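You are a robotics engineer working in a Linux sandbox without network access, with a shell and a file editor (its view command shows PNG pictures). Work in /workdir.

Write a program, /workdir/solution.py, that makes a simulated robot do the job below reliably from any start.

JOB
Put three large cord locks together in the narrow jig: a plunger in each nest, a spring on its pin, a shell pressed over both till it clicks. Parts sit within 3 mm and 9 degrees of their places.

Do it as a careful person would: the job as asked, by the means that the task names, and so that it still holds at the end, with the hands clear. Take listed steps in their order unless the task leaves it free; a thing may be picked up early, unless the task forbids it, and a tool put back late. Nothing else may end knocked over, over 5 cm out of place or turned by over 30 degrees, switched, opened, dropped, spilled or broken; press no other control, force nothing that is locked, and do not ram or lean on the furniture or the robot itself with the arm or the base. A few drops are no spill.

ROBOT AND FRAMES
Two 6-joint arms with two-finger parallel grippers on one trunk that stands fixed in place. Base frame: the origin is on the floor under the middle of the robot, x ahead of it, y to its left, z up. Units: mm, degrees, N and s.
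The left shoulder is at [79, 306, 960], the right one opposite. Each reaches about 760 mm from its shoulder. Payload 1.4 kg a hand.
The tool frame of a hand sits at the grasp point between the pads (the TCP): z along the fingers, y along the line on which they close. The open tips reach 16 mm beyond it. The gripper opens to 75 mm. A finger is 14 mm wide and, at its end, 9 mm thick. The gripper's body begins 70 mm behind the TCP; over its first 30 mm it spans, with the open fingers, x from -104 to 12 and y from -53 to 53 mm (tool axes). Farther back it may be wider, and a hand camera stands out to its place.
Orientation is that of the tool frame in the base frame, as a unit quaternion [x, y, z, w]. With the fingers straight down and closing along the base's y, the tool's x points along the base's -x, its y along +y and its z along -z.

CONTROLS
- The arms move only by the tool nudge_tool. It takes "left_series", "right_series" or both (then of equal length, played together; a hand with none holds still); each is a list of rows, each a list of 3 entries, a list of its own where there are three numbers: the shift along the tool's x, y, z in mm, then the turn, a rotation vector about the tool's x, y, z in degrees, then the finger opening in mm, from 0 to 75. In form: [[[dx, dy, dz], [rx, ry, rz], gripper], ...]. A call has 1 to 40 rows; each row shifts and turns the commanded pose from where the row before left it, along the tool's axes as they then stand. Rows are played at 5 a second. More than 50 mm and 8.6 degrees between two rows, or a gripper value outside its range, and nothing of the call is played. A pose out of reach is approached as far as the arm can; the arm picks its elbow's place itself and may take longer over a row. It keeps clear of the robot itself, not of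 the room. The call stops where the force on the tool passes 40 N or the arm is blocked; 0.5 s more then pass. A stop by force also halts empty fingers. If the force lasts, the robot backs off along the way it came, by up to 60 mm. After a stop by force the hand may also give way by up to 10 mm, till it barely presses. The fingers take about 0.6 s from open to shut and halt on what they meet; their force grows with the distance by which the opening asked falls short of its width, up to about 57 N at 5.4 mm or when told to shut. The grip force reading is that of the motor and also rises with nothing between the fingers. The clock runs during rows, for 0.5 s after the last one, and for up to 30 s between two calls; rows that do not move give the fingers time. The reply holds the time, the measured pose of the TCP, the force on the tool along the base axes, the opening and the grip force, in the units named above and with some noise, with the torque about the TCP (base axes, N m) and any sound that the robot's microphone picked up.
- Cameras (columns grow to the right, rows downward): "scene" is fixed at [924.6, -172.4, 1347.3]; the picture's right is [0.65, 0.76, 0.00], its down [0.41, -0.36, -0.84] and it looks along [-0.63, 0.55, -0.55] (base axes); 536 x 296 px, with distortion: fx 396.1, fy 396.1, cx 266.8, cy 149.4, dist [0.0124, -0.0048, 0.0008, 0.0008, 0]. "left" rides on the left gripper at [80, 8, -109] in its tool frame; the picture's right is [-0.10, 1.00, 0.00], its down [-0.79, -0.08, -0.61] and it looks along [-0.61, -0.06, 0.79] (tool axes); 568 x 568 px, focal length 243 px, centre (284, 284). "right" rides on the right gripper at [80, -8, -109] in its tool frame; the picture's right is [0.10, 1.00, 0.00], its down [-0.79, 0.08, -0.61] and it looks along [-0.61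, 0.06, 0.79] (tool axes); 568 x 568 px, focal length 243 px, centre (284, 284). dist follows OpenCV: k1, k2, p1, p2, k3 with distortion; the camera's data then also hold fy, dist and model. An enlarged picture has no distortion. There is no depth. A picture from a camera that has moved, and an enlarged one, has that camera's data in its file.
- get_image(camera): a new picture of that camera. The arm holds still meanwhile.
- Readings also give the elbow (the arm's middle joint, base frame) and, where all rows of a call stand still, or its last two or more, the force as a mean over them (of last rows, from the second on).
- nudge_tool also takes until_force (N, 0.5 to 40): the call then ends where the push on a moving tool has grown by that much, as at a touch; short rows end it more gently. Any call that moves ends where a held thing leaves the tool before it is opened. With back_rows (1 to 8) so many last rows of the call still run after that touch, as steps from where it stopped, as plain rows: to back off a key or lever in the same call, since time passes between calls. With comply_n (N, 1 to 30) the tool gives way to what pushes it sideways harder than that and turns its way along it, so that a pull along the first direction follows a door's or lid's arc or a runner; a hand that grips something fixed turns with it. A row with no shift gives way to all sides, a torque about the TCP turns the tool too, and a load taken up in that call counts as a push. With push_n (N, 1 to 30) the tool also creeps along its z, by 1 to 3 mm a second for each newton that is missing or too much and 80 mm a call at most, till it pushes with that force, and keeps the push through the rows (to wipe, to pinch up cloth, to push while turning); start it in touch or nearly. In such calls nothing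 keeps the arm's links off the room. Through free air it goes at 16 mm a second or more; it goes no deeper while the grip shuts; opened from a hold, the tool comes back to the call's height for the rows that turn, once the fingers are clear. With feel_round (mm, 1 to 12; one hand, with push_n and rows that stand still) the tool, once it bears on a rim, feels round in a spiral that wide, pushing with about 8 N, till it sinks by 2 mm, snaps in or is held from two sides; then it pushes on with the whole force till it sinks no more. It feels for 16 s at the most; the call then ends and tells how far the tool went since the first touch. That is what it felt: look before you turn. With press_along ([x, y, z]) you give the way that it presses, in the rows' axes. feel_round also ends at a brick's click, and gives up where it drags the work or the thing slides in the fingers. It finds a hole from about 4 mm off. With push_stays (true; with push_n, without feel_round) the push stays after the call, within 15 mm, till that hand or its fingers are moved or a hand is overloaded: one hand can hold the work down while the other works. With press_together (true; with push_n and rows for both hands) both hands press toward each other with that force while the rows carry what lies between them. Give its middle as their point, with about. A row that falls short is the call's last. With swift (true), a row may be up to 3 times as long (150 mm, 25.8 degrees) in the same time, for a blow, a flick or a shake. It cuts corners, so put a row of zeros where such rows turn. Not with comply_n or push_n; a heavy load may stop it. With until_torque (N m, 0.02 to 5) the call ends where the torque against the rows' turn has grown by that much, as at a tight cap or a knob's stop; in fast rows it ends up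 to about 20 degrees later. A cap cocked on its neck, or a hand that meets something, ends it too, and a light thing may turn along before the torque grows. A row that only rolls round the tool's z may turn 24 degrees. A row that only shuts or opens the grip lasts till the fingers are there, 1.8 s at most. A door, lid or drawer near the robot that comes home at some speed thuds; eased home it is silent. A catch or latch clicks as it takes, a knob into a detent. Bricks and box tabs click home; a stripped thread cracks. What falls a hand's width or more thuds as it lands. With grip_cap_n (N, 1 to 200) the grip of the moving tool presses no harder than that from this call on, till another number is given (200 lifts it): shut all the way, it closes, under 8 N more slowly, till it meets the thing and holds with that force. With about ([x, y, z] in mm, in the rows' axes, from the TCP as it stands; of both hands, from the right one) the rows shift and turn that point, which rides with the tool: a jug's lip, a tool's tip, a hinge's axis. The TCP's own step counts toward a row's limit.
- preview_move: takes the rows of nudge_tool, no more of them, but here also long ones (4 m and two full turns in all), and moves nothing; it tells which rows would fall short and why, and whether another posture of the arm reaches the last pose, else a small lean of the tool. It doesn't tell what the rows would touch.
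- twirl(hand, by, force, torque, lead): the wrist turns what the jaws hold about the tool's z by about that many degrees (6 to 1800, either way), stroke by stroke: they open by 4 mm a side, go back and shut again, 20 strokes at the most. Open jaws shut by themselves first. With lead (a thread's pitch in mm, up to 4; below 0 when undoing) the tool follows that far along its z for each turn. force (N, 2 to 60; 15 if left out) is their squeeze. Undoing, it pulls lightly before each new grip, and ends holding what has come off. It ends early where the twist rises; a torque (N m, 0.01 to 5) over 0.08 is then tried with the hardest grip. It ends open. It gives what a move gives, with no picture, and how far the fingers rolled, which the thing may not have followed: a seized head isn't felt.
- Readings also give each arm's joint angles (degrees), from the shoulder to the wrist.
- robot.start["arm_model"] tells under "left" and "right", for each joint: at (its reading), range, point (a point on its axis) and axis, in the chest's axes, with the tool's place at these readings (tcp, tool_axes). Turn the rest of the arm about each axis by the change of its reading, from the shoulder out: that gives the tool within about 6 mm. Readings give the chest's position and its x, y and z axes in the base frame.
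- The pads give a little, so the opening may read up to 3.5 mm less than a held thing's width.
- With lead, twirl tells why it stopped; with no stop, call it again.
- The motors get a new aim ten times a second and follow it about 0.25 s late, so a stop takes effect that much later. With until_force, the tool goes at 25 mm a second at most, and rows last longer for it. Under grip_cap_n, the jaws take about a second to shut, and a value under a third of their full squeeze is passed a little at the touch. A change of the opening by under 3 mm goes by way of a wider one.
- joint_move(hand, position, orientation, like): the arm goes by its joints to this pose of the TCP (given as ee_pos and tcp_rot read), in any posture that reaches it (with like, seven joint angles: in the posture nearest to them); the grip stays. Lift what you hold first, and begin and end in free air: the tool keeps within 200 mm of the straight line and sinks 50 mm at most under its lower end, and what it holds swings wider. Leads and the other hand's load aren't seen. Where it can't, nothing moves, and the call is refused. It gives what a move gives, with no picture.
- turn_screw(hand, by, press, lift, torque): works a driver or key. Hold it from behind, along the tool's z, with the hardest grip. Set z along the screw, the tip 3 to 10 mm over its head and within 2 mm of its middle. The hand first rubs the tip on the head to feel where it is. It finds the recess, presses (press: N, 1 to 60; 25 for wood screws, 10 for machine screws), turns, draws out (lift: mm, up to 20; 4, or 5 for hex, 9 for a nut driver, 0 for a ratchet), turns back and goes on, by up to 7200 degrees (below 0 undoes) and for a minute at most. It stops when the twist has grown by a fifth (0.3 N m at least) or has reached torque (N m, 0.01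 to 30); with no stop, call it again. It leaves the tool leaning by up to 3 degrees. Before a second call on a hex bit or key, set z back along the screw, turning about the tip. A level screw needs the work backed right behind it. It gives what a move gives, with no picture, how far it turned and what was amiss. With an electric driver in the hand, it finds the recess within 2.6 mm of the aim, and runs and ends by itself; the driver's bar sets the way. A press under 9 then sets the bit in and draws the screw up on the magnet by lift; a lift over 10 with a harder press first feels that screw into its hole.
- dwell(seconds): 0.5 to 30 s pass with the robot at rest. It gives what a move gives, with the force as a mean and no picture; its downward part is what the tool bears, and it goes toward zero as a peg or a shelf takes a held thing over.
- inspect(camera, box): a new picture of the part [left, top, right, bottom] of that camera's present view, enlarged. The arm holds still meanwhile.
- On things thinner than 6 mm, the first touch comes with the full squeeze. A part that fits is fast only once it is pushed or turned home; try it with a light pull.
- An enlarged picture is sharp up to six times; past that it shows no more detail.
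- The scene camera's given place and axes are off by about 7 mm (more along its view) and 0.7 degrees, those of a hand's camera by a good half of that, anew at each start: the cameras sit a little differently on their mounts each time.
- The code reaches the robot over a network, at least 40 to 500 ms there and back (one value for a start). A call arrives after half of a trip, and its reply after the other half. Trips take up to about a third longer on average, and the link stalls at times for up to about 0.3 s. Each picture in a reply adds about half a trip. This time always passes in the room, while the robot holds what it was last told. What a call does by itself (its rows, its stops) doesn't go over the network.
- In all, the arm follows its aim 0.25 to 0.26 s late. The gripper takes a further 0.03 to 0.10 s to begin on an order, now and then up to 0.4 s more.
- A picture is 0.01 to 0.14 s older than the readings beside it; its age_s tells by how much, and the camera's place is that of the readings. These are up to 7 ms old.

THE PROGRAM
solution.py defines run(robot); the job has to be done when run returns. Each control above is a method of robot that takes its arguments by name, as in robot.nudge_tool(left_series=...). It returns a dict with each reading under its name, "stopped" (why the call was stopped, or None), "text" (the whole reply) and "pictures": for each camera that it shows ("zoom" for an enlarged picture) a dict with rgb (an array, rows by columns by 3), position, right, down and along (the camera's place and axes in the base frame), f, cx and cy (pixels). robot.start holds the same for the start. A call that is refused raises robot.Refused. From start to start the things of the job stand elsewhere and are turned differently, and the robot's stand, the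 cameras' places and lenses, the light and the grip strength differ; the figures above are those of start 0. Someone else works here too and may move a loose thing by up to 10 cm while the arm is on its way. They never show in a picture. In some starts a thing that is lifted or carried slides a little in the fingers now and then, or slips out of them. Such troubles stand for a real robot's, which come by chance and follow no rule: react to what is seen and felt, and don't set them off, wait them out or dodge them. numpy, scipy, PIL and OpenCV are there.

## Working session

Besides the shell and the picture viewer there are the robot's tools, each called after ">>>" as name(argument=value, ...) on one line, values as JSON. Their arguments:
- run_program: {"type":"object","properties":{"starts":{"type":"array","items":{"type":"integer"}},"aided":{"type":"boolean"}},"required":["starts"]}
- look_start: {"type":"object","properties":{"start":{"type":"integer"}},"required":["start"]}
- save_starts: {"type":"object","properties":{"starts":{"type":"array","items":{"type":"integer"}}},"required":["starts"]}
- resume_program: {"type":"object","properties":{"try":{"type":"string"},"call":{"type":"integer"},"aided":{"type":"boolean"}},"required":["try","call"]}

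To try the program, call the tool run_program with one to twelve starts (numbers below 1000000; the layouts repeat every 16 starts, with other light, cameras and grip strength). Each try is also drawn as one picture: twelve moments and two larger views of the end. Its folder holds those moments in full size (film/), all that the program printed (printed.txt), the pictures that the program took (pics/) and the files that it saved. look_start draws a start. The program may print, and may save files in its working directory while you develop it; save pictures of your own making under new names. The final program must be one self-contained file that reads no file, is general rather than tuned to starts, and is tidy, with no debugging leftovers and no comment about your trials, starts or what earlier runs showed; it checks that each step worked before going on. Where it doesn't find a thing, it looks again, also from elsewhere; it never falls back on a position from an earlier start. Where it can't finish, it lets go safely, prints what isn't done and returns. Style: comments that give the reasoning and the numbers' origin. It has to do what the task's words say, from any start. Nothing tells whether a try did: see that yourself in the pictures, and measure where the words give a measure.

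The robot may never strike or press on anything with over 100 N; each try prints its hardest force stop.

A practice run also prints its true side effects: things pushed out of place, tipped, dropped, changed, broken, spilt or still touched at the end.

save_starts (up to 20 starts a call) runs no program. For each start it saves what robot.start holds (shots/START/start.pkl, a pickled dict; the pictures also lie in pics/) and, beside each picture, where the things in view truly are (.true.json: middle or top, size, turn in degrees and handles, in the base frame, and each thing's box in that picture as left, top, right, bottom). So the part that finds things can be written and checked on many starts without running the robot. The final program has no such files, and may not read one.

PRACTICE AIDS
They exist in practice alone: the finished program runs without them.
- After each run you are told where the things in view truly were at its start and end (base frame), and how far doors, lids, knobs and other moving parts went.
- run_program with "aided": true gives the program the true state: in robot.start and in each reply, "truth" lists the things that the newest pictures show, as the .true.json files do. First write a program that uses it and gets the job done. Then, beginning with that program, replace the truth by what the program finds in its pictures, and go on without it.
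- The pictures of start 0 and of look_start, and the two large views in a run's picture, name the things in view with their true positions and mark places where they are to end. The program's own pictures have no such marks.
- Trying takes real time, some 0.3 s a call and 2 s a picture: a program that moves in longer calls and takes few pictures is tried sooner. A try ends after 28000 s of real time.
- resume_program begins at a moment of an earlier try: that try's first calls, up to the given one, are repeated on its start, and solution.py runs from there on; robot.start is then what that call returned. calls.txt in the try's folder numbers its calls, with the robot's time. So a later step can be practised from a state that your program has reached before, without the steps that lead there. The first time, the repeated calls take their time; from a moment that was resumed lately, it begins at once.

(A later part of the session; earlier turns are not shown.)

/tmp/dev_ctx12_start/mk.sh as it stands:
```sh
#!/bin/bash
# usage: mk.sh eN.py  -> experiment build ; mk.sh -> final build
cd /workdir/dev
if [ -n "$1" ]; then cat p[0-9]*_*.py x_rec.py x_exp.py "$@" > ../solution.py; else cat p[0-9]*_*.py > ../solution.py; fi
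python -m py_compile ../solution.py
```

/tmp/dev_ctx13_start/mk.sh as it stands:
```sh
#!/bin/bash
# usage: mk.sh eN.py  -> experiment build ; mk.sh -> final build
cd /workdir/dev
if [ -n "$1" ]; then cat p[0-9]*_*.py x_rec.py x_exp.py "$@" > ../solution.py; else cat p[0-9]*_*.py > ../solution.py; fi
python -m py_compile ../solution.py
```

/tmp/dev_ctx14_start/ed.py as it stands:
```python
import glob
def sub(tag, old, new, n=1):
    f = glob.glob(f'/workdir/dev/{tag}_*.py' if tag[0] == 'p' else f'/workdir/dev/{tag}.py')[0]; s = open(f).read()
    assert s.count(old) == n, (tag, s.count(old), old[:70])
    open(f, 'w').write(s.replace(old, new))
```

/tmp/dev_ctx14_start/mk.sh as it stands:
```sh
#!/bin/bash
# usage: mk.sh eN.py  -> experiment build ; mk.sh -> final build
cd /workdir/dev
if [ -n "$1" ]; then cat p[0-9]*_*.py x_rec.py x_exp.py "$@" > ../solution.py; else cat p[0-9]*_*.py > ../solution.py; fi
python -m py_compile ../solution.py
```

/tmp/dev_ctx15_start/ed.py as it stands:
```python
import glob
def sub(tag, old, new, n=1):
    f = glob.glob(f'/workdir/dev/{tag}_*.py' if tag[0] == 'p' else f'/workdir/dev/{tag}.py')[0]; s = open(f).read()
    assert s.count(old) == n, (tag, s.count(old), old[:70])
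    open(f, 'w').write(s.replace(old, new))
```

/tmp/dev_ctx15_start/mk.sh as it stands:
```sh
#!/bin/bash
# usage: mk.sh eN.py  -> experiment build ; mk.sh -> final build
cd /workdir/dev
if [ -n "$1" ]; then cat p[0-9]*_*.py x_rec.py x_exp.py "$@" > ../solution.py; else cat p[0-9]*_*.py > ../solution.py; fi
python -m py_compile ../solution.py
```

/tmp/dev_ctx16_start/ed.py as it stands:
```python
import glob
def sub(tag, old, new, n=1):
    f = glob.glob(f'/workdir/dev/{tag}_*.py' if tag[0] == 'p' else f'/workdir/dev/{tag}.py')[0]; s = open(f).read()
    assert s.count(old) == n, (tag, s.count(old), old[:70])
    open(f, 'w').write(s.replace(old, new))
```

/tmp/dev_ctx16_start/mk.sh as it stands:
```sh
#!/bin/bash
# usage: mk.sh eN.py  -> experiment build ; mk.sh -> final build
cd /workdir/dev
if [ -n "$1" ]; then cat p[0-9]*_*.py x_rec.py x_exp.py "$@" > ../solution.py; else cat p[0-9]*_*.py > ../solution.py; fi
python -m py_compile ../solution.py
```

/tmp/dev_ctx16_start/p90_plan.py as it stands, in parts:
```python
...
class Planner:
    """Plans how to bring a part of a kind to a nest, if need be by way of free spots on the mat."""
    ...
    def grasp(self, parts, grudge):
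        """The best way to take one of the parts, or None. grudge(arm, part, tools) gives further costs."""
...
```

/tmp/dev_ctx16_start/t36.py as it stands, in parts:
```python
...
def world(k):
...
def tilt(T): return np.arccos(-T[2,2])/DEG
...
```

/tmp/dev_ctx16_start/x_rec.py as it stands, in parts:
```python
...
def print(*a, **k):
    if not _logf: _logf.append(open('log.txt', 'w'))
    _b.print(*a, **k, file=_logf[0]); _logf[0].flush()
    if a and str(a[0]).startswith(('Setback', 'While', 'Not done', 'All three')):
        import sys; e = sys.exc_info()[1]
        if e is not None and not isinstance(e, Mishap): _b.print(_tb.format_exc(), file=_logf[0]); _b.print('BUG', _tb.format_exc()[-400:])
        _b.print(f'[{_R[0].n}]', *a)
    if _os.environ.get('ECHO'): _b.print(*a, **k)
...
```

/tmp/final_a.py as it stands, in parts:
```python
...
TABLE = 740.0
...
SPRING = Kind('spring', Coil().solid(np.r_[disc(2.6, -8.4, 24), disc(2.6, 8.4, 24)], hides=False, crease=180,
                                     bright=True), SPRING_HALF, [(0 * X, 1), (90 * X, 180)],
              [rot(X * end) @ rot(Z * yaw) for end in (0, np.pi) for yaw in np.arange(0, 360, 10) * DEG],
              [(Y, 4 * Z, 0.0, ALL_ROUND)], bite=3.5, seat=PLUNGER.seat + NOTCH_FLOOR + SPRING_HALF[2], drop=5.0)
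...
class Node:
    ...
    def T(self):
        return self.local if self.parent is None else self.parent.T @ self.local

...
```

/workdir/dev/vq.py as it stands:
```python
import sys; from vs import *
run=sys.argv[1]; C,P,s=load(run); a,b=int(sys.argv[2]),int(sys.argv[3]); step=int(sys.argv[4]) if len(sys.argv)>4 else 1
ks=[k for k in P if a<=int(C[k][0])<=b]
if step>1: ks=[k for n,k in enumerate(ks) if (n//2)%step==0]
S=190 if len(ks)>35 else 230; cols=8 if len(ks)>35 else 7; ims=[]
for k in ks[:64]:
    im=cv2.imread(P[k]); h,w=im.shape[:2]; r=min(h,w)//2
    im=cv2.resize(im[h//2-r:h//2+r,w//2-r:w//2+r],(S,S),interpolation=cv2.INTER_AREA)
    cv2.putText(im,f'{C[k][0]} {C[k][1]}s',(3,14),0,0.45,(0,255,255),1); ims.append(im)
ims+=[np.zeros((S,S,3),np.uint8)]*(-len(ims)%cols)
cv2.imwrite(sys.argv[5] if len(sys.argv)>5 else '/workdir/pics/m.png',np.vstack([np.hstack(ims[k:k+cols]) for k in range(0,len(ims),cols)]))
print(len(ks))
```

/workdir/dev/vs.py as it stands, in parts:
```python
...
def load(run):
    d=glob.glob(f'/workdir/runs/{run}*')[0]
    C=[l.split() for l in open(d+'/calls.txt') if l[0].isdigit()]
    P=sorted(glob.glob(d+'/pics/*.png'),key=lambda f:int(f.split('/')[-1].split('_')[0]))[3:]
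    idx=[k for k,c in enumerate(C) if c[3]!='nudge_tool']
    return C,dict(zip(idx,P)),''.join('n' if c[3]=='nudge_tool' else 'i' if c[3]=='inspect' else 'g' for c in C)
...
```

View /workdir/pics/m.png

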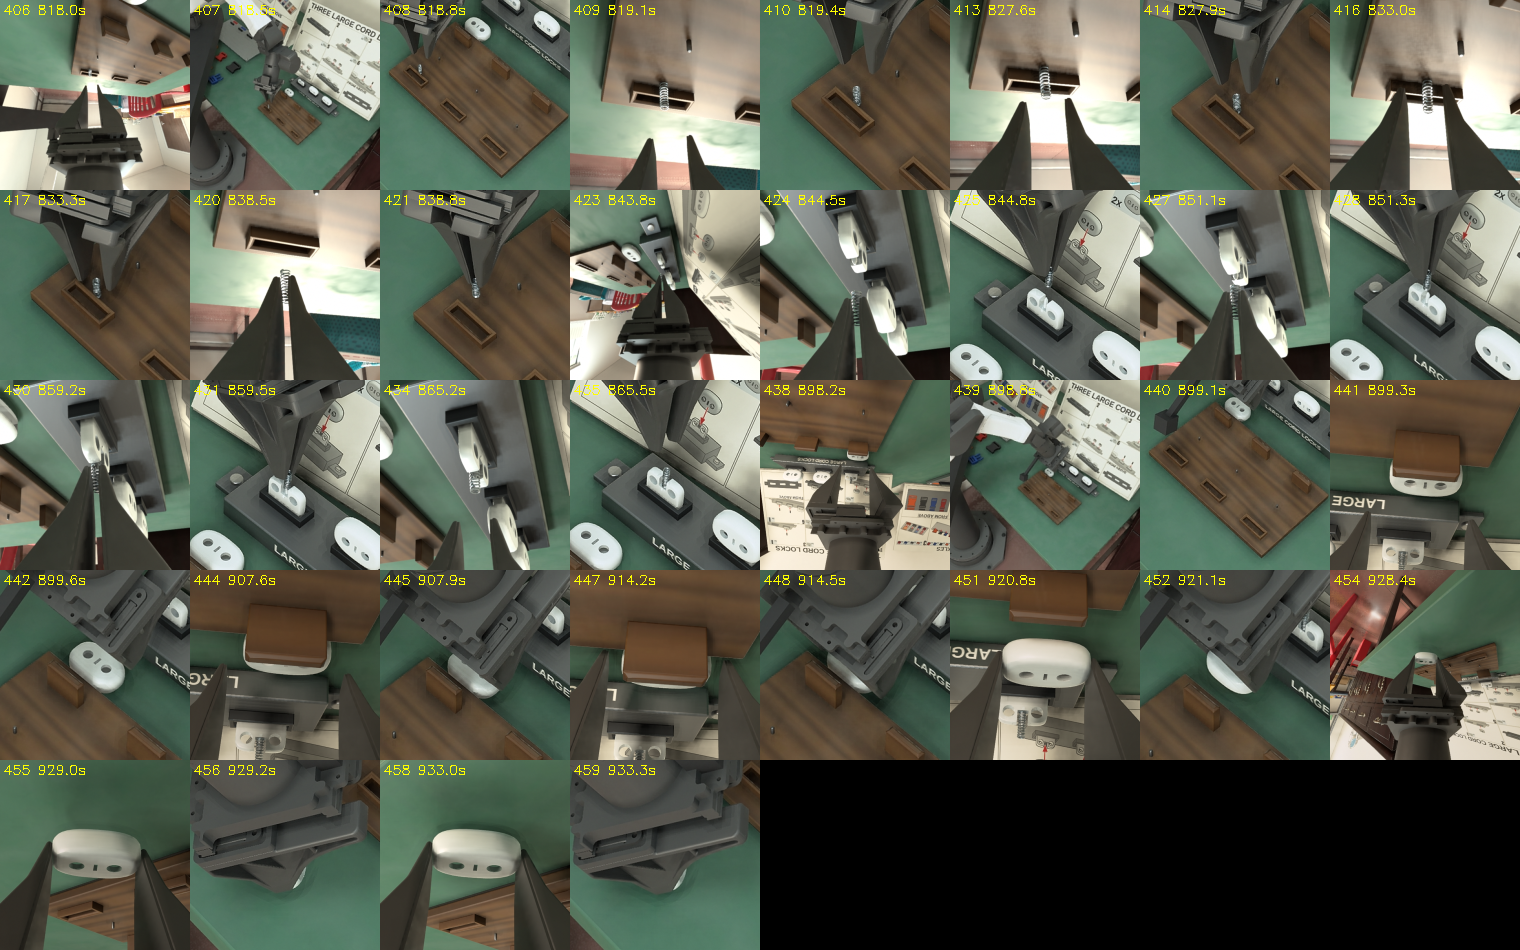

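View /workdir/pics/m2.png

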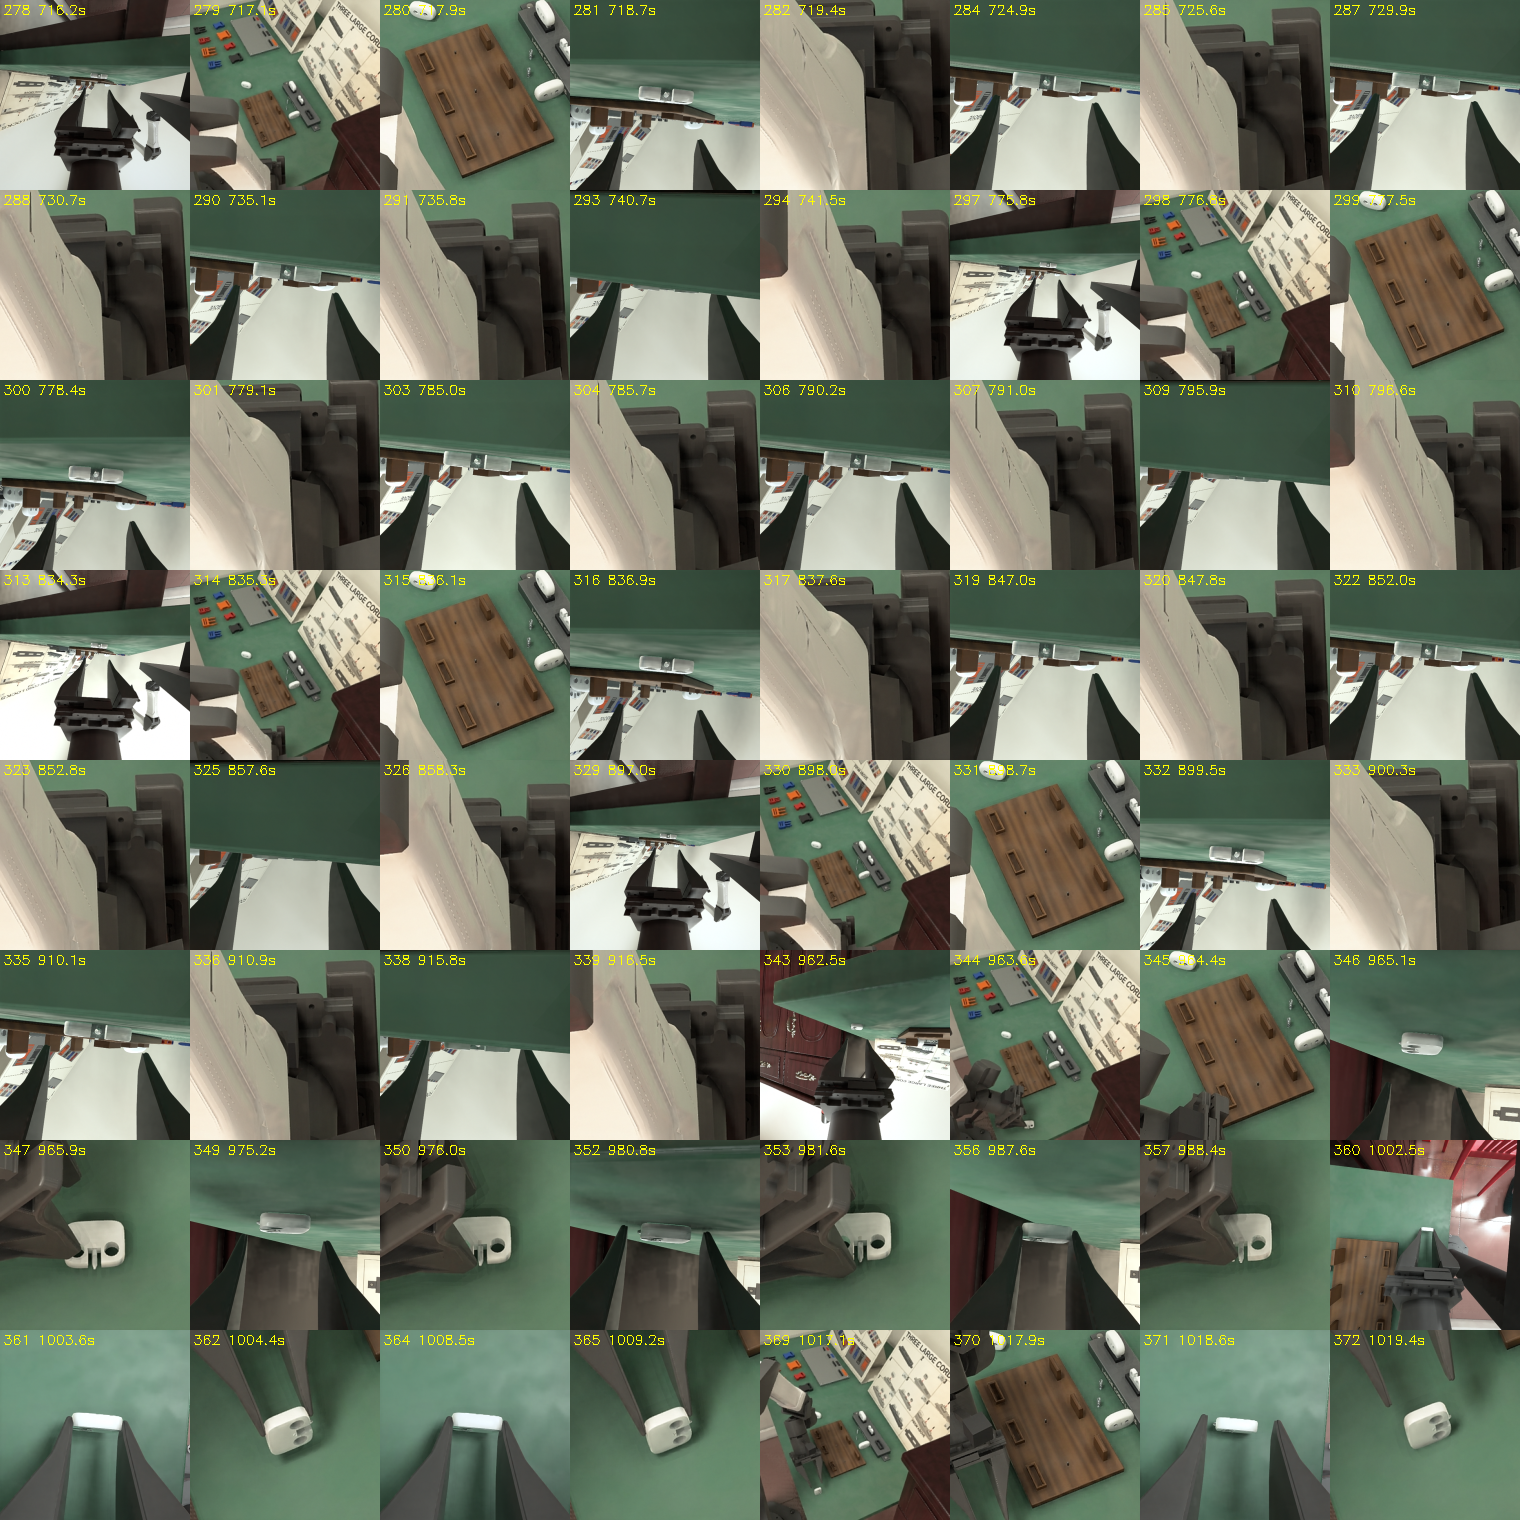

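```bash
cd /workdir/dev; awk '$2>1230 {printf "%s:%s%s ", $1, int($2), substr($4,1,1)}' /workdir/runs/041_start103/calls.txt; python vq.py 041_start103 452 620 2 /workdir/pics/m.png; sed -n '/^def route/,$p' p7_space.py
```

```text
451:1236n 452:1237g 453:1238g 454:1239i 455:1240i 456:1240i 457:1247n 458:1248i 459:1248i 460:1253n 461:1254i 462:1255i 463:1261n 464:1262i 465:1262i 466:1266n 467:1269n 468:1269i 469:1270i 470:1276n 471:1277g 472:1278i 473:1279i 474:1284n 475:1285i 476:1285i 477:1290n 478:1293n 479:1296n 480:1299n 481:1300i 482:1301i 483:1307n 484:1308i 485:1308i 486:1311n 487:1314n 488:1315i 489:1315i 490:1320n 491:1323n 492:1324i 493:1325i 494:1330n 495:1330i 496:1331i 497:1337n 498:1338i 499:1339i 500:1342n 501:1345n 502:1345i 503:1346i 504:1353n 505:1354g 506:1355g 507:1356i 508:1357i 509:1357i 510:1364n 511:1365i 512:1365i 513:1373n 514:1374i 515:1374i 516:1379n 517:1382n 518:1382i 519:1383i 520:1394n 521:1395g 522:1396i 523:1396i 524:1402n 525:1403i 526:1403i 527:1411n 528:1414n 529:1415i 530:1416i 531:1423n 532:1423i 533:1424i 534:1432n 535:1435n 536:1438n 537:1438i 538:1439i 539:1447n 540:1450n 541:1450i 542:1451i 543:1458n 544:1461n 545:1462i 546:1462i 547:1469n 548:1472n 549:1473i 550:1473i 551:1480n 552:1483n 553:1483i 554:1484i 555:1489n 556:1490g 557:1491i 558:1492i 559:1494i 560:1495i 561:1499n 562:1499i 563:1500i 564:1507n 565:1508i 566:1508i 567:1514n 568:1515i 569:1515i 570:1521n 571:1522i 572:1523i 573:1525n 574:1528n 575:1530n 576:1533n 577:1536n 578:1537i 579:1537i 580:1546n 581:1547g 582:1548g 583:1549i 584:1549i 585:1550i 586:1556n 587:1556i 588:1557i 589:1564n 590:1565i 591:1566i 592:1568n 593:1572n 594:1572i 595:1573i 596:1579n 597:1579g 598:1580i 599:1581i 600:1586n 601:1587i 602:1588i 603:1595n 604:1595i 605:1596i 606:1602n 607:1602i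 608:1603i 609:1609n 610:1610i 611:1611i 612:1613n 613:1615n 614:1618n 615:1620n 616:1623n 617:1624i 618:1624i 619:1635n 620:1636g 621:1637i 622:1638i 623:1638i 624:1639i 625:1640i 626:1641i 627:1641i 628:1642i 629:1643i 630:1644i 631:1645i 632:1645i 633:1646i 634:1647i 635:1648i 636:1664n 52
def route(arm, goal, space, load=None, pace=30.0):
    """Joint readings that take the arm to the readings `goal`: up, across and down, as low as is safe."""
    chain = arm.chain
    balls = hand_balls(round(max(arm.width, arm.opening)))
    if load is not None:
        balls = balls + [cluster(apply(load.local, box(*load.kind.half)), 1.0)]

    def raised(q, z):
        T = chain.forward(q)
        rise = max(z - T[2, 3], 0)
        steps = np.linspace(0, rise, int(rise / (0.6 * pace)) + 2)
        path, room = chain.inverse(np.array([shift(0, 0, s) @ T for s in steps]))
        return path[:max(int(np.cumprod(room > 2 * DEG).sum()), 1)]

    def clearance(path):
        tools = np.array([nudged(chain.forward(q), arm.offset) for q in path])
        return min(space.hand(tools, balls, 15).min(), space.links(chain, path).min())

    best = None
    for z in TABLE + np.array([45, 60, 80, 105, 140, 190, 250]):
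        up, down = raised(arm.q, z), raised(goal, z)[::-1]
        drawn_in = [np.r_[q[0], PARKED[arm.hand][1:]] for q in (up[-1], down[0])]
        for stops in [[]] + ([drawn_in[:1], drawn_in[1:], drawn_in] if z > TABLE + 100 else []):
            corners = [up[-1], *stops, down[0]]
            room = min(clearance(np.r_[[a], joint_line(chain, a, b, 10)]) for a, b in zip(corners, corners[1:]))
            # Corners are cut by a few mm on the move, so the arm rests for a row at each.
            across = [q for a, b in zip(corners, corners[1:]) for q in (a, *joint_line(chain, a, b, pace))]
            path = [*up[1:], *across, *down]
            if room >= 12:
                return path
            if best is None or room > best[0]:
                best = room, path
    # Beside something tall the hand may have little room from the outset: the way must not make that worse.
    return best[1] if best[0] > min(3, clearance(np.array([up[-1], down[0]])) - 1) else None
```

View /workdir/pics/m.png

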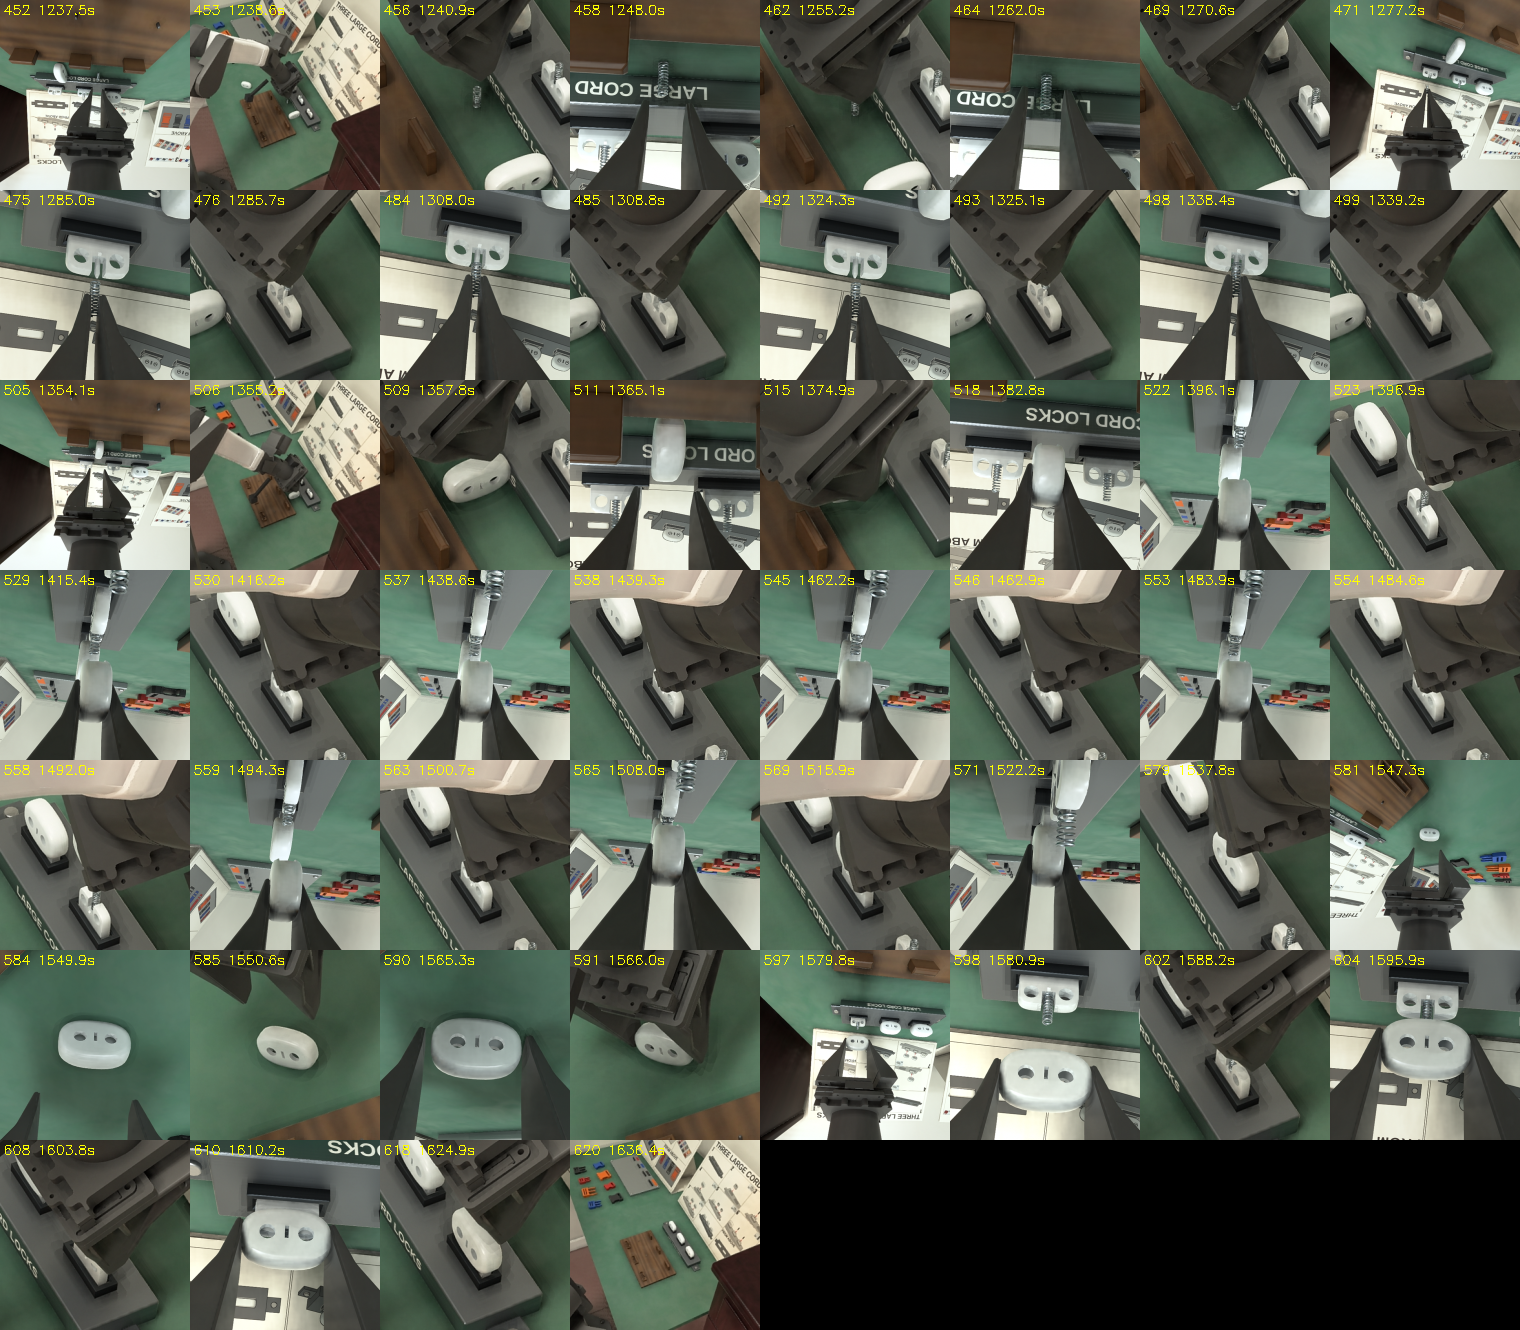

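```bash
cd /workdir/dev; python - <<'EOF'
from vs import *
for run in ('041_start102','041_start105'):
    C,P,s=load(run)
    print(run,[(C[m.start()][0],C[m.start()][1],len(m.group())) for m in re.finditer('i{6,}',s)])
    print(' '.join(f'{C[m.start()][0]}:{m.group()}' for m in re.finditer('n+g+[^g]*?(?=n+g)',s)))
EOF
```

```text
041_start102 [('13', '23.1', 17), ('41', '76.2', 17), ('527', '1075.5', 17)]
30:ng 32:nggiii 38:nngiiiiiiiiiiiiiiiii 58:nnggiiiniiniinnii 75:ngiiniiniiniinnii 92:nggiii 98:ngniiniinnii 110:ngiinnniinnniiniinnii 131:nng 134:nggiiiniiniiniiniinnii 156:ngiinniiniiniiniinnnnnii 180:nggiiinniiniinnii 197:ngiinii 204:nnngiii 211:nnnggiiiniiniinnii 229:ngiiniinniiniinnii 247:nggiiiniiniiniinnii 266:ngiiniinniiniinnii 284:nnggiiinniiniiniiniinnii 308:ngiinii 315:nnngiii 322:nnnggiiiniiniinnii 340:ngiiniiniiniiniinnnnnii 363:nggiiiniiniinniiniinnii 386:ngiiniinnniiniinnii 405:nggiiinniiniinnii 422:ngiiniiniinnii 436:nnggiiiniiniinnii 453:ngiinii 460:nnngiii 467:nnnggiiiniiniinnii 485:ngiiniiniinniiniiniiniiniiniiniinnnnnii
041_start105 [('13', '24.1', 18), ('554', '1037.2', 18)]
31:ng 33:nggiiiniiniinnii 49:ngiinniiniinnii 64:nggiiiniiniinnii 80:ngiiniinniiniiniinniinniiniiniinnii 115:nggiiiniiniinnii 131:ngiiniinniiniiniiniinnnnnii 158:nggiiinniiniinnii 175:ngiiniiniinnii 189:nng 192:nggiiinniinnniinii 210:nnggiiinniinniiniiniinnii 235:nngiinii 243:nnngiii 250:nnnnggiiinniiniinnii 270:ngiinniinniinniiniinnii 293:nggiiinniinniiniinnii 314:ngiinniiniiniinnii 332:nggiiiniiniiniinnii 351:ngiiniinniiniiniinnii 372:nggiiiniiniiniiniinnii 394:ngiiniinniinniiniinnniinniiniiniiniinnnnnii 437:nggiiiniiniinnii 453:ngiinii 460:nnngiii 467:nnggiiinniiniinnii 485:ngiiniinii 495:nnngiii 502:nnnnggiiiniinniiniinnii 525:ngiiniinniiniiniiniinnnnnii
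```

```bash
cd /workdir/dev; python vq.py 041_start102 28 40 1 /tmp/a.png; python vq.py 041_start105 191 234 1 /tmp/b.png; python -c "
import cv2,numpy as np
a,b=cv2.imread('/tmp/a.png'),cv2.imread('/tmp/b.png'); W=max(a.shape[1],b.shape[1])
cv2.imwrite('/workdir/pics/m.png',np.vstack([np.pad(r,((0,8),(0,W-r.shape[1]),(0,0))) for r in (a,b)]))"
```

```text
9
27
```

View /workdir/pics/m.png

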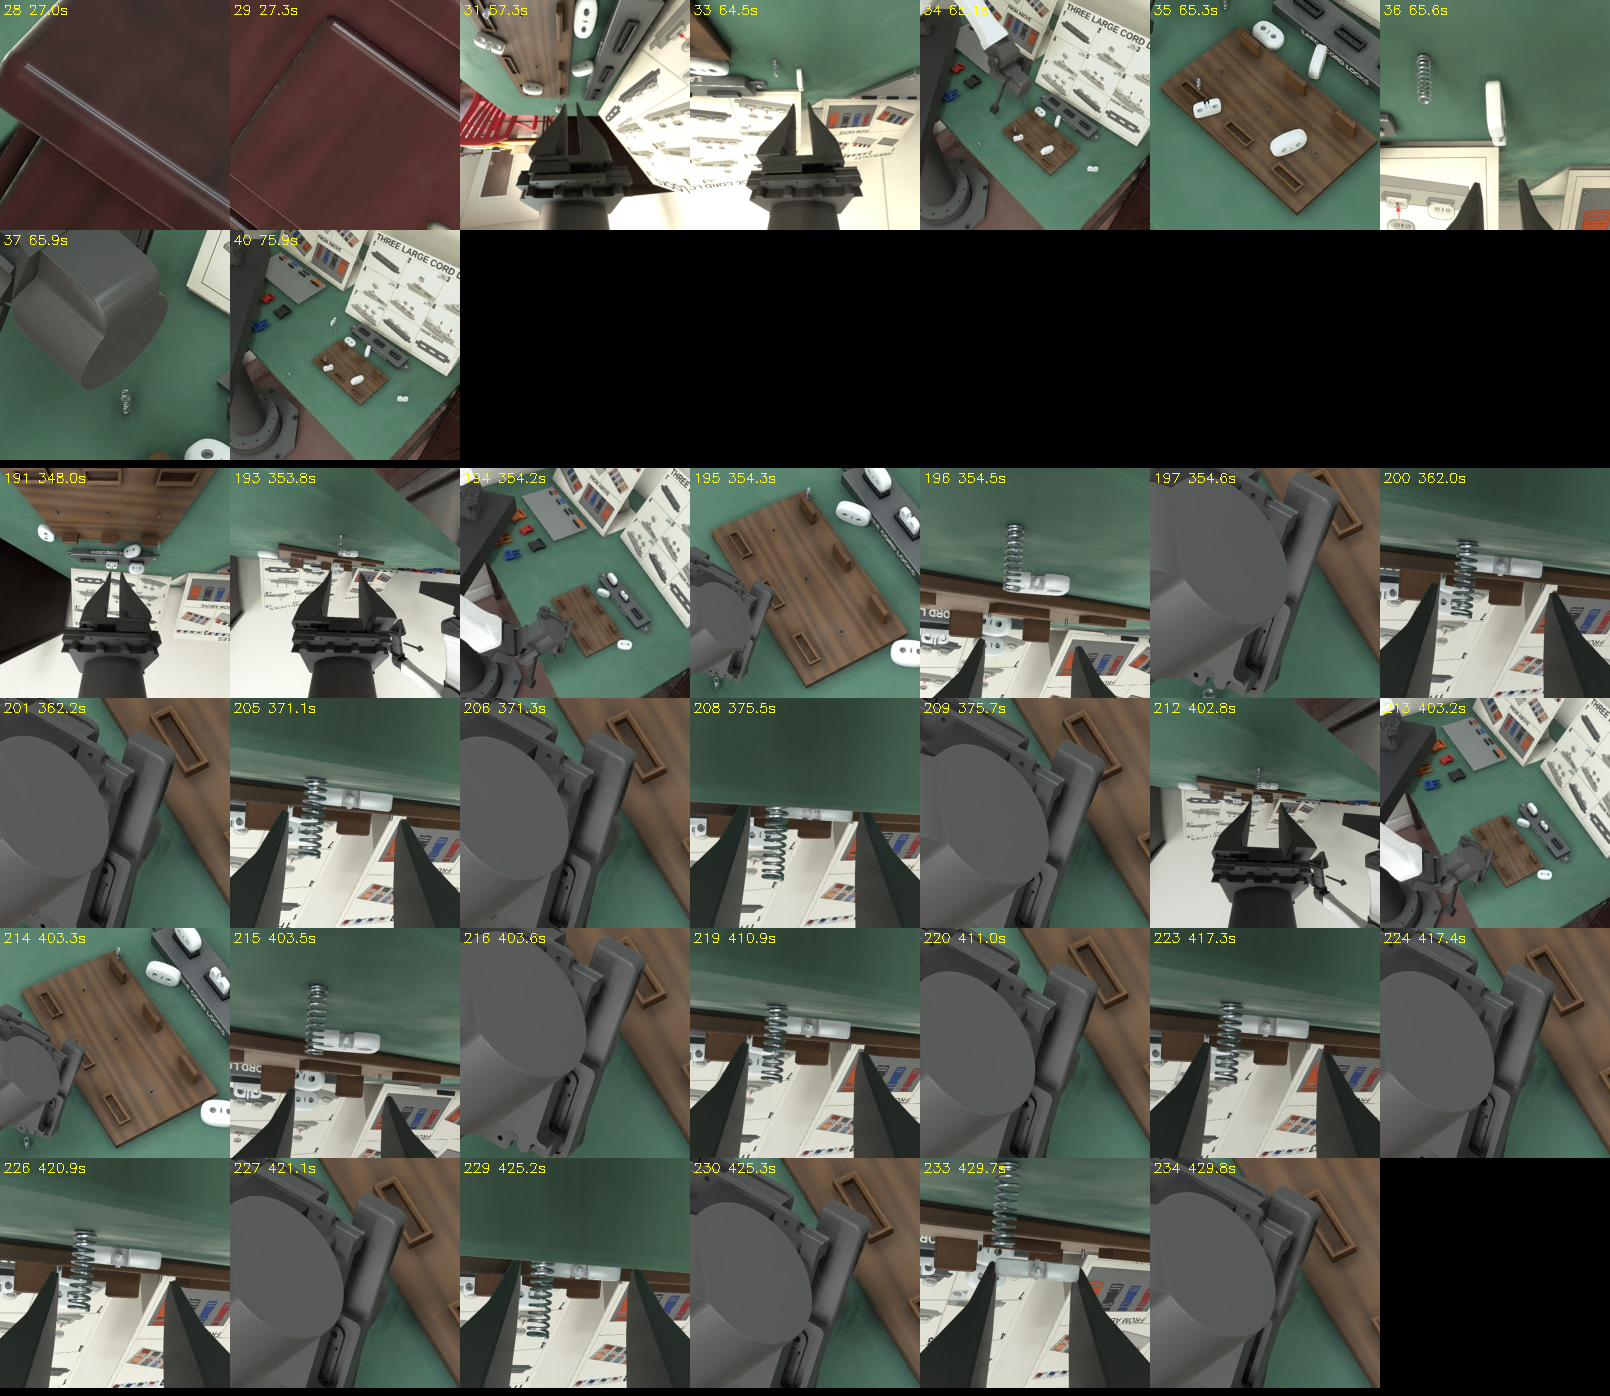

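```bash
cd /workdir/dev; cat t36.py; cat > /tmp/edit1.py <<'EOF'
from ed import sub
sub('p90', '''        eyes = ((eye - tools''', '''        # Beyond the table's edge that camera can sink so low that the edge hides the part.
        extra += np.clip(0.6 * (TABLE + 8 - tools[:, 2] @ [*arm.given_mount[:3, 3], 1]), 0, 12)
        eyes = ((eye - tools''')
EOF
```

```text
from env import *
import time,os
BN=pickle.load(open('bench.pkl','rb')); TR=pickle.load(open('truth.pkl','rb'))
WORLDS=pickle.load(open('worlds.pkl','rb'))
class Fake:
    def __init__(s,st): s.start=st
def world(k):
    st,Jt=WORLDS[k]; b=BN[k]; job=Job(Fake(st)); B=job.bench; C=shift(float(os.environ.get('FAR',0))*unit((Jt[:3,3]-[60,0,0])*[1,1,0])); J=C@Jt; D=J@inv(b['jig']); b={n:D@b[n] for n in ('cam','board','leaflet')}
    B.scene.node.reset(b['cam'],None); B.jig=Node(J,JIG); B.board=Node(b['board'],BOARD); B.leaflet=Node(b['leaflet'],LEAFLET)
    f=[Node(J,block(*SIDEBOARD)),Node(J@NEXT_LEAFLET,LEAFLET),B.leaflet]; B.blockers+=f; B.furniture+=f
    for a in B.arms: a.sync(a.chain.forward(PARKED[a.hand]))
    for t in TR[k]:
        kind=[x for x in KINDS if x.name in t['name']][0]; Rz=rot(Z*t['yaw']*DEG); c=np.array(t['centre'])
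        rest=np.eye(3) if t['tilt']<20 else rot(Y*np.pi/2) if kind is PLUNGER and c[2]>754 else rot(X*np.pi/2)
        if t['tilt']>20 and kind is SPRING: Rz=rot(Z*(t['yaw']+90)*DEG)
        c[2]=(749 if t['foot_top_z'][0]>745 else 740)+kind.height(rest); B.parts.append(Part(kind,C@pose(Rz@rest,c),spread(1,1)))
    return job
def tilt(T): return np.arccos(-T[2,2])/DEG
def play(job):
    B=job.bench; t0=time.time(); order=best_order(B); print(''.join(k.name[1]+str(n) for k,n in order),f'[{time.time()-t0:.0f}s]',end=' ')
    for kind,nest in order:
        for _ in range(5):
            t0=time.time(); P=Planner(B,kind,nest); parts=B.loose(kind); bl=P.blocker() if P.last.min()>3*REGRASP else None
            if bl: parts=[bl]; P=Planner(B,bl.kind,nest,parts); print('BLOCKER',bl.kind.name,end=' ')
            g=P.grasp(parts,job.grudge)
            if g and g.stroke is not None:
                p=g.part; Ti=inv(B.jig.T); tool=p.T@g.grip; print('SHOVE',g.arm.hand,f'c{g.cost:.0f} tilt {tilt(tool):.0f}','tip',(Ti[:3,:3]@(apply(tool,16*Z)-p.T[:3,3])).round(1),'stroke',(Ti[:3,:3]@g.stroke).round(),f'[{time.time()-t0:.0f}s]',end=' | '); p.reset(shift(g.stroke*0.4)@p.T,spread(1,1)); continue
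            if g is None:
                print('NO PLAN',kind.name,nest,'last',P.last.min().round(1),end=' | '); p=B.loose(kind)[0]; p.reset(B.seat(kind,nest),None); p.nest=nest; break
            p,arm=g.part,g.arm; tool=p.T@g.grip; hold=inv(g.grip)
            if g.rough:
                across=hold[:3,:3]@g.axis; hold=pose(swing(across,Y*np.sign(across[1]))@hold[:3,:3],hold[:3,3]*[1,0,1])
            p.parent=arm.tool; p.reset(hold,None); arm.width=g.width
            try: T,final=P.target(arm,p,0 if p.kind is kind else np.inf)
            except Mishap as e: print('NO TARGET',end=' | '); T,final=B.seat(kind,nest),True
            print(f'{kind.name[:2]}{nest}{"" if final else "*"}{"R" if g.rough else ""}:{arm.hand[0]}{"xyz"[np.abs(g.axis).argmax()]} {tilt(tool):.0f}/{tilt(T@inv(hold)):.0f} c{g.cost:.0f}'+(f' [{time.time()-t0:.0f}s]' if time.time()-t0>5 else ''),end=' | ')
            p.parent=None; p.reset(T,spread(1,1))
            if final: p.nest=nest; break
        else: print('LOOP',end=' | ')
    print(flush=True)
if __name__=='__main__':
  for k in map(int,sys.argv[1:]):
    print(k,end=': '); play(world(k))
```

```bash
cd /workdir/dev; export OMP_NUM_THREADS=1; (timeout 200 python t36.py 7 > /tmp/o0.txt 2>&1 & timeout 200 python t36.py 9 > /tmp/o1.txt 2>&1; wait); cat /tmp/o0.txt /tmp/o1.txt; PYTHONPATH=. python /tmp/edit1.py; (timeout 200 python t36.py 7 > /tmp/o0.txt 2>&1 & timeout 200 python t36.py 9 > /tmp/o1.txt 2>&1; wait); cat /tmp/o0.txt /tmp/o1.txt
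```

```text
7: l0p0h0l1l2p1p2h1h2 [2s] pl0:ry 45/45 c3 | sp0:rx 39/39 c2 | sh0:ry 48/48 c4 | pl1:ry 33/33 c3 | pl2*:rz 51/39 c29 [33s] | pl2:ry 33/57 c7 | sp1:rx 33/33 c1 | sp2:ry 36/36 c2 | sh1:ry 42/42 c4 | sh2:rx 48/48 c7 | 
9: l0p0h0l1l2p1p2h1h2 [2s] pl0:ly 21/21 c0 | sp0:ly 18/18 c0 | sh0:lx 39/39 c6 | pl1:ly 27/27 c3 | pl2*:lx 18/18 c28 [25s] | pl2*:rx 21/69 c16 [19s] | pl2:ly 42/42 c1 | sp1:lx 27/27 c0 | sp2:ly 42/42 c1 | sh1:ly 45/45 c6 | sh2*R:lz 48/48 c46 [11s] | sh2*:rx 60/30 c17 [8s] | sh2:ly 45/45 c3 | 
7: l0p0h0l1l2p1p2h1h2 [2s] pl0:ry 45/45 c3 | sp0:rx 39/39 c2 | sh0:ry 48/48 c4 | pl1:ry 33/33 c3 | pl2*:rz 51/39 c29 [31s] | pl2:ry 33/57 c7 | sp1:rx 33/33 c1 | sp2:ry 36/36 c2 | sh1:ry 42/42 c4 | sh2:rx 48/48 c7 | 
9: l0p0h0l1l2p1p2h1h2 [2s] pl0:ly 21/21 c0 | sp0:ly 18/18 c0 | sh0:lx 39/39 c6 | pl1:ly 27/27 c3 | pl2*:lx 18/18 c29 [29s] | pl2*:lx 57/33 c20 [18s] | pl2:ly 42/42 c3 | sp1:lx 27/27 c0 | sp2:ly 42/42 c1 | sh1:ly 45/45 c6 | sh2*R:lz 48/48 c49 [10s] | sh2*:lx 57/33 c19 [7s] | sh2:ly 45/45 c3 | 
```

```bash
cd /workdir/dev; export OMP_NUM_THREADS=1; cat > /tmp/edit1.py <<'EOF'
from ed import sub
sub('p90', '''        # Beyond the table's edge that camera can sink so low that the edge hides the part.
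        extra += np.clip(0.6 * (TABLE + 8 - tools[:, 2] @ [*arm.given_mount[:3, 3], 1]), 0, 12)
''', '''        if point[2] < TABLE + 7.5:
            # Beyond the table's edge the hand's camera can sink so low that the edge hides a part that lies flat.
            extra += np.clip(TABLE + 8 - tools[:, 2] @ arm.given_mount[:, 3], 0, 20)
''')
EOF
PYTHONPATH=. python /tmp/edit1.py; cat > w13.py <<'EOF'
from t36 import *
k=int(sys.argv[1]); job=world(k); B=job.bench
flat=[p for p in B.parts if abs(p.T[2,2])<0.5 and p.T[2,3]<TABLE+7.5]
B.parts=flat+[p for p in B.parts if p.kind is SPRING]
for p in flat:
    P=Planner(B,p.kind,2)
    for n in range(3):
        g=P.grasp([p],job.grudge); T=p.T@g.grip
        print(k,p.kind.name,g.arm.hand,f'c{g.cost:.1f} tilt {tilt(T):.0f} axis',g.axis.round(1),'cam',(T[2]@g.arm.given_mount[:,3]-TABLE).round(),'rough',g.rough,flush=True); job.failed.append((g.arm,T))
EOF
(timeout 200 python w13.py 7 > /tmp/o0.txt 2>&1 & timeout 200 python w13.py 9 > /tmp/o1.txt 2>&1; wait); cat /tmp/o0.txt /tmp/o1.txt; cp p90_plan.py /tmp/p90_new.py; sed -i 's/if point\[2\] < TABLE + 7.5:/if False:/' p90_plan.py;  (timeout 200 python w13.py 7 > /tmp/o0.txt 2>&1 & timeout 200 python w13.py 9 > /tmp/o1.txt 2>&1; wait); echo OLD; cat /tmp/o0.txt /tmp/o1.txt; cp /tmp/p90_new.py p90_plan.py
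```

```text
7 plunger right c28.9 tilt 51 axis [ 0.  0. -1.] cam 21.0 rough False
7 plunger right c33.0 tilt 21 axis [ 1. -0. -0.] cam 92.0 rough False
7 plunger left c34.1 tilt 21 axis [ 1. -0. -0.] cam 92.0 rough False
9 plunger right c27.2 tilt 51 axis [ 0. -0.  1.] cam 21.0 rough False
9 plunger left c28.6 tilt 18 axis [-1.  0. -0.] cam 98.0 rough False
9 plunger left c31.8 tilt 39 axis [-1.  0. -0.] cam 51.0 rough False
9 shell left c47.4 tilt 48 axis [ 0.  0. -1.] cam 33.0 rough True
9 shell right c50.2 tilt 49 axis [ 0.  0. -1.] cam 30.0 rough True
9 shell left c52.3 tilt 45 axis [ 0.  0. -1.] cam 38.0 rough True
OLD
7 plunger right c28.9 tilt 51 axis [ 0.  0. -1.] cam 21.0 rough False
7 plunger right c32.7 tilt 6 axis [ 1. -0. -0.] cam 135.0 rough False
7 plunger right c34.0 tilt 21 axis [ 1. -0. -0.] cam 92.0 rough False
9 plunger right c27.2 tilt 51 axis [ 0. -0.  1.] cam 21.0 rough False
9 plunger left c28.6 tilt 18 axis [-1.  0. -0.] cam 98.0 rough False
9 plunger left c30.2 tilt 39 axis [-1.  0. -0.] cam 51.0 rough False
9 shell left c45.2 tilt 48 axis [ 0.  0. -1.] cam 33.0 rough True
9 shell right c48.7 tilt 49 axis [ 0.  0. -1.] cam 30.0 rough True
9 shell left c50.1 tilt 45 axis [ 0.  0. -1.] cam 38.0 rough True
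```

```bash
cd /workdir/dev; python - <<'EOF'
from vs import *
ims=[]
for run,cs in (('041_start103',(281,290,293,338,352)),('041_start105',(196,205,208,229))):
    C,P,s=load(run)
    for k in P:
        if int(C[k][0]) in cs:
            j=json.load(open(P[k][:-3]+'json')); print(run,C[k][0],j['position'],j['along'],round(j['f']))
            if int(C[k][0]) in (290,293,208,229): ims.append(cv2.resize(cv2.imread(P[k]),(560,560)))
cv2.imwrite('/workdir/pics/m.png',np.vstack([np.hstack(ims[:2]),np.hstack(ims[2:])]))
EOF
```

```text
041_start103 281 [304.6, -405.3, 761.3] [0.3138, 0.9406, 0.1297] 792
041_start103 290 [304.2, -403.5, 745.4] [0.3055, 0.9435, 0.1288] 984
041_start103 293 [304.0, -403.7, 735.7] [0.3117, 0.9408, 0.1334] 984
041_start103 338 [304.1, -403.8, 737.6] [0.3157, 0.9411, 0.1214] 984
041_start103 352 [208.1, -217.3, 759.2] [0.9476, -0.3185, -0.0249] 1006
041_start105 196 [446.4, -143.5, 770.2] [0.1797, 0.9717, 0.1535] 783
041_start105 205 [445.2, -134.1, 743.9] [0.1841, 0.9656, 0.1837] 957
041_start105 208 [446.0, -133.9, 738.2] [0.1883, 0.9686, 0.1627] 957
041_start105 229 [445.3, -135.3, 738.7] [0.1894, 0.9686, 0.1611] 964
```

View /workdir/pics/m.png

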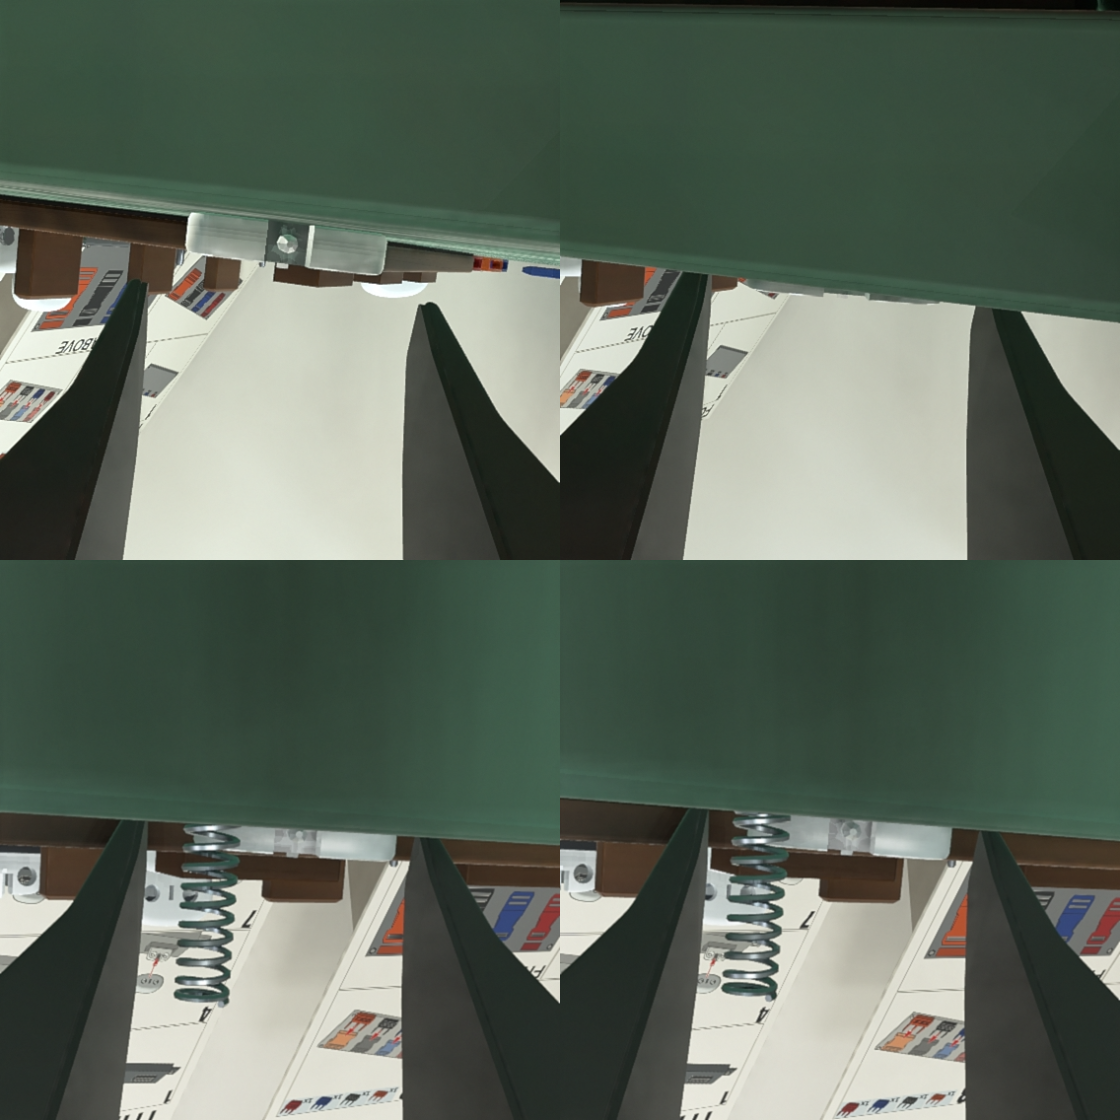

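```bash
cd /workdir/dev; ./mk.sh; cd ..; diff /tmp/final_a.py solution.py; awk 'length>120 {print FILENAME": "FNR": "length}' solution.py; cp solution.py /tmp/final_b.py
```

```text
1689a1690,1692
>         if point[2] < TABLE + 7.5:
>             # Beyond the table's edge the hand's camera can sink so low that the edge hides a part that lies flat.
>             extra += np.clip(TABLE + 8 - tools[:, 2] @ arm.given_mount[:, 3], 0, 20)
```

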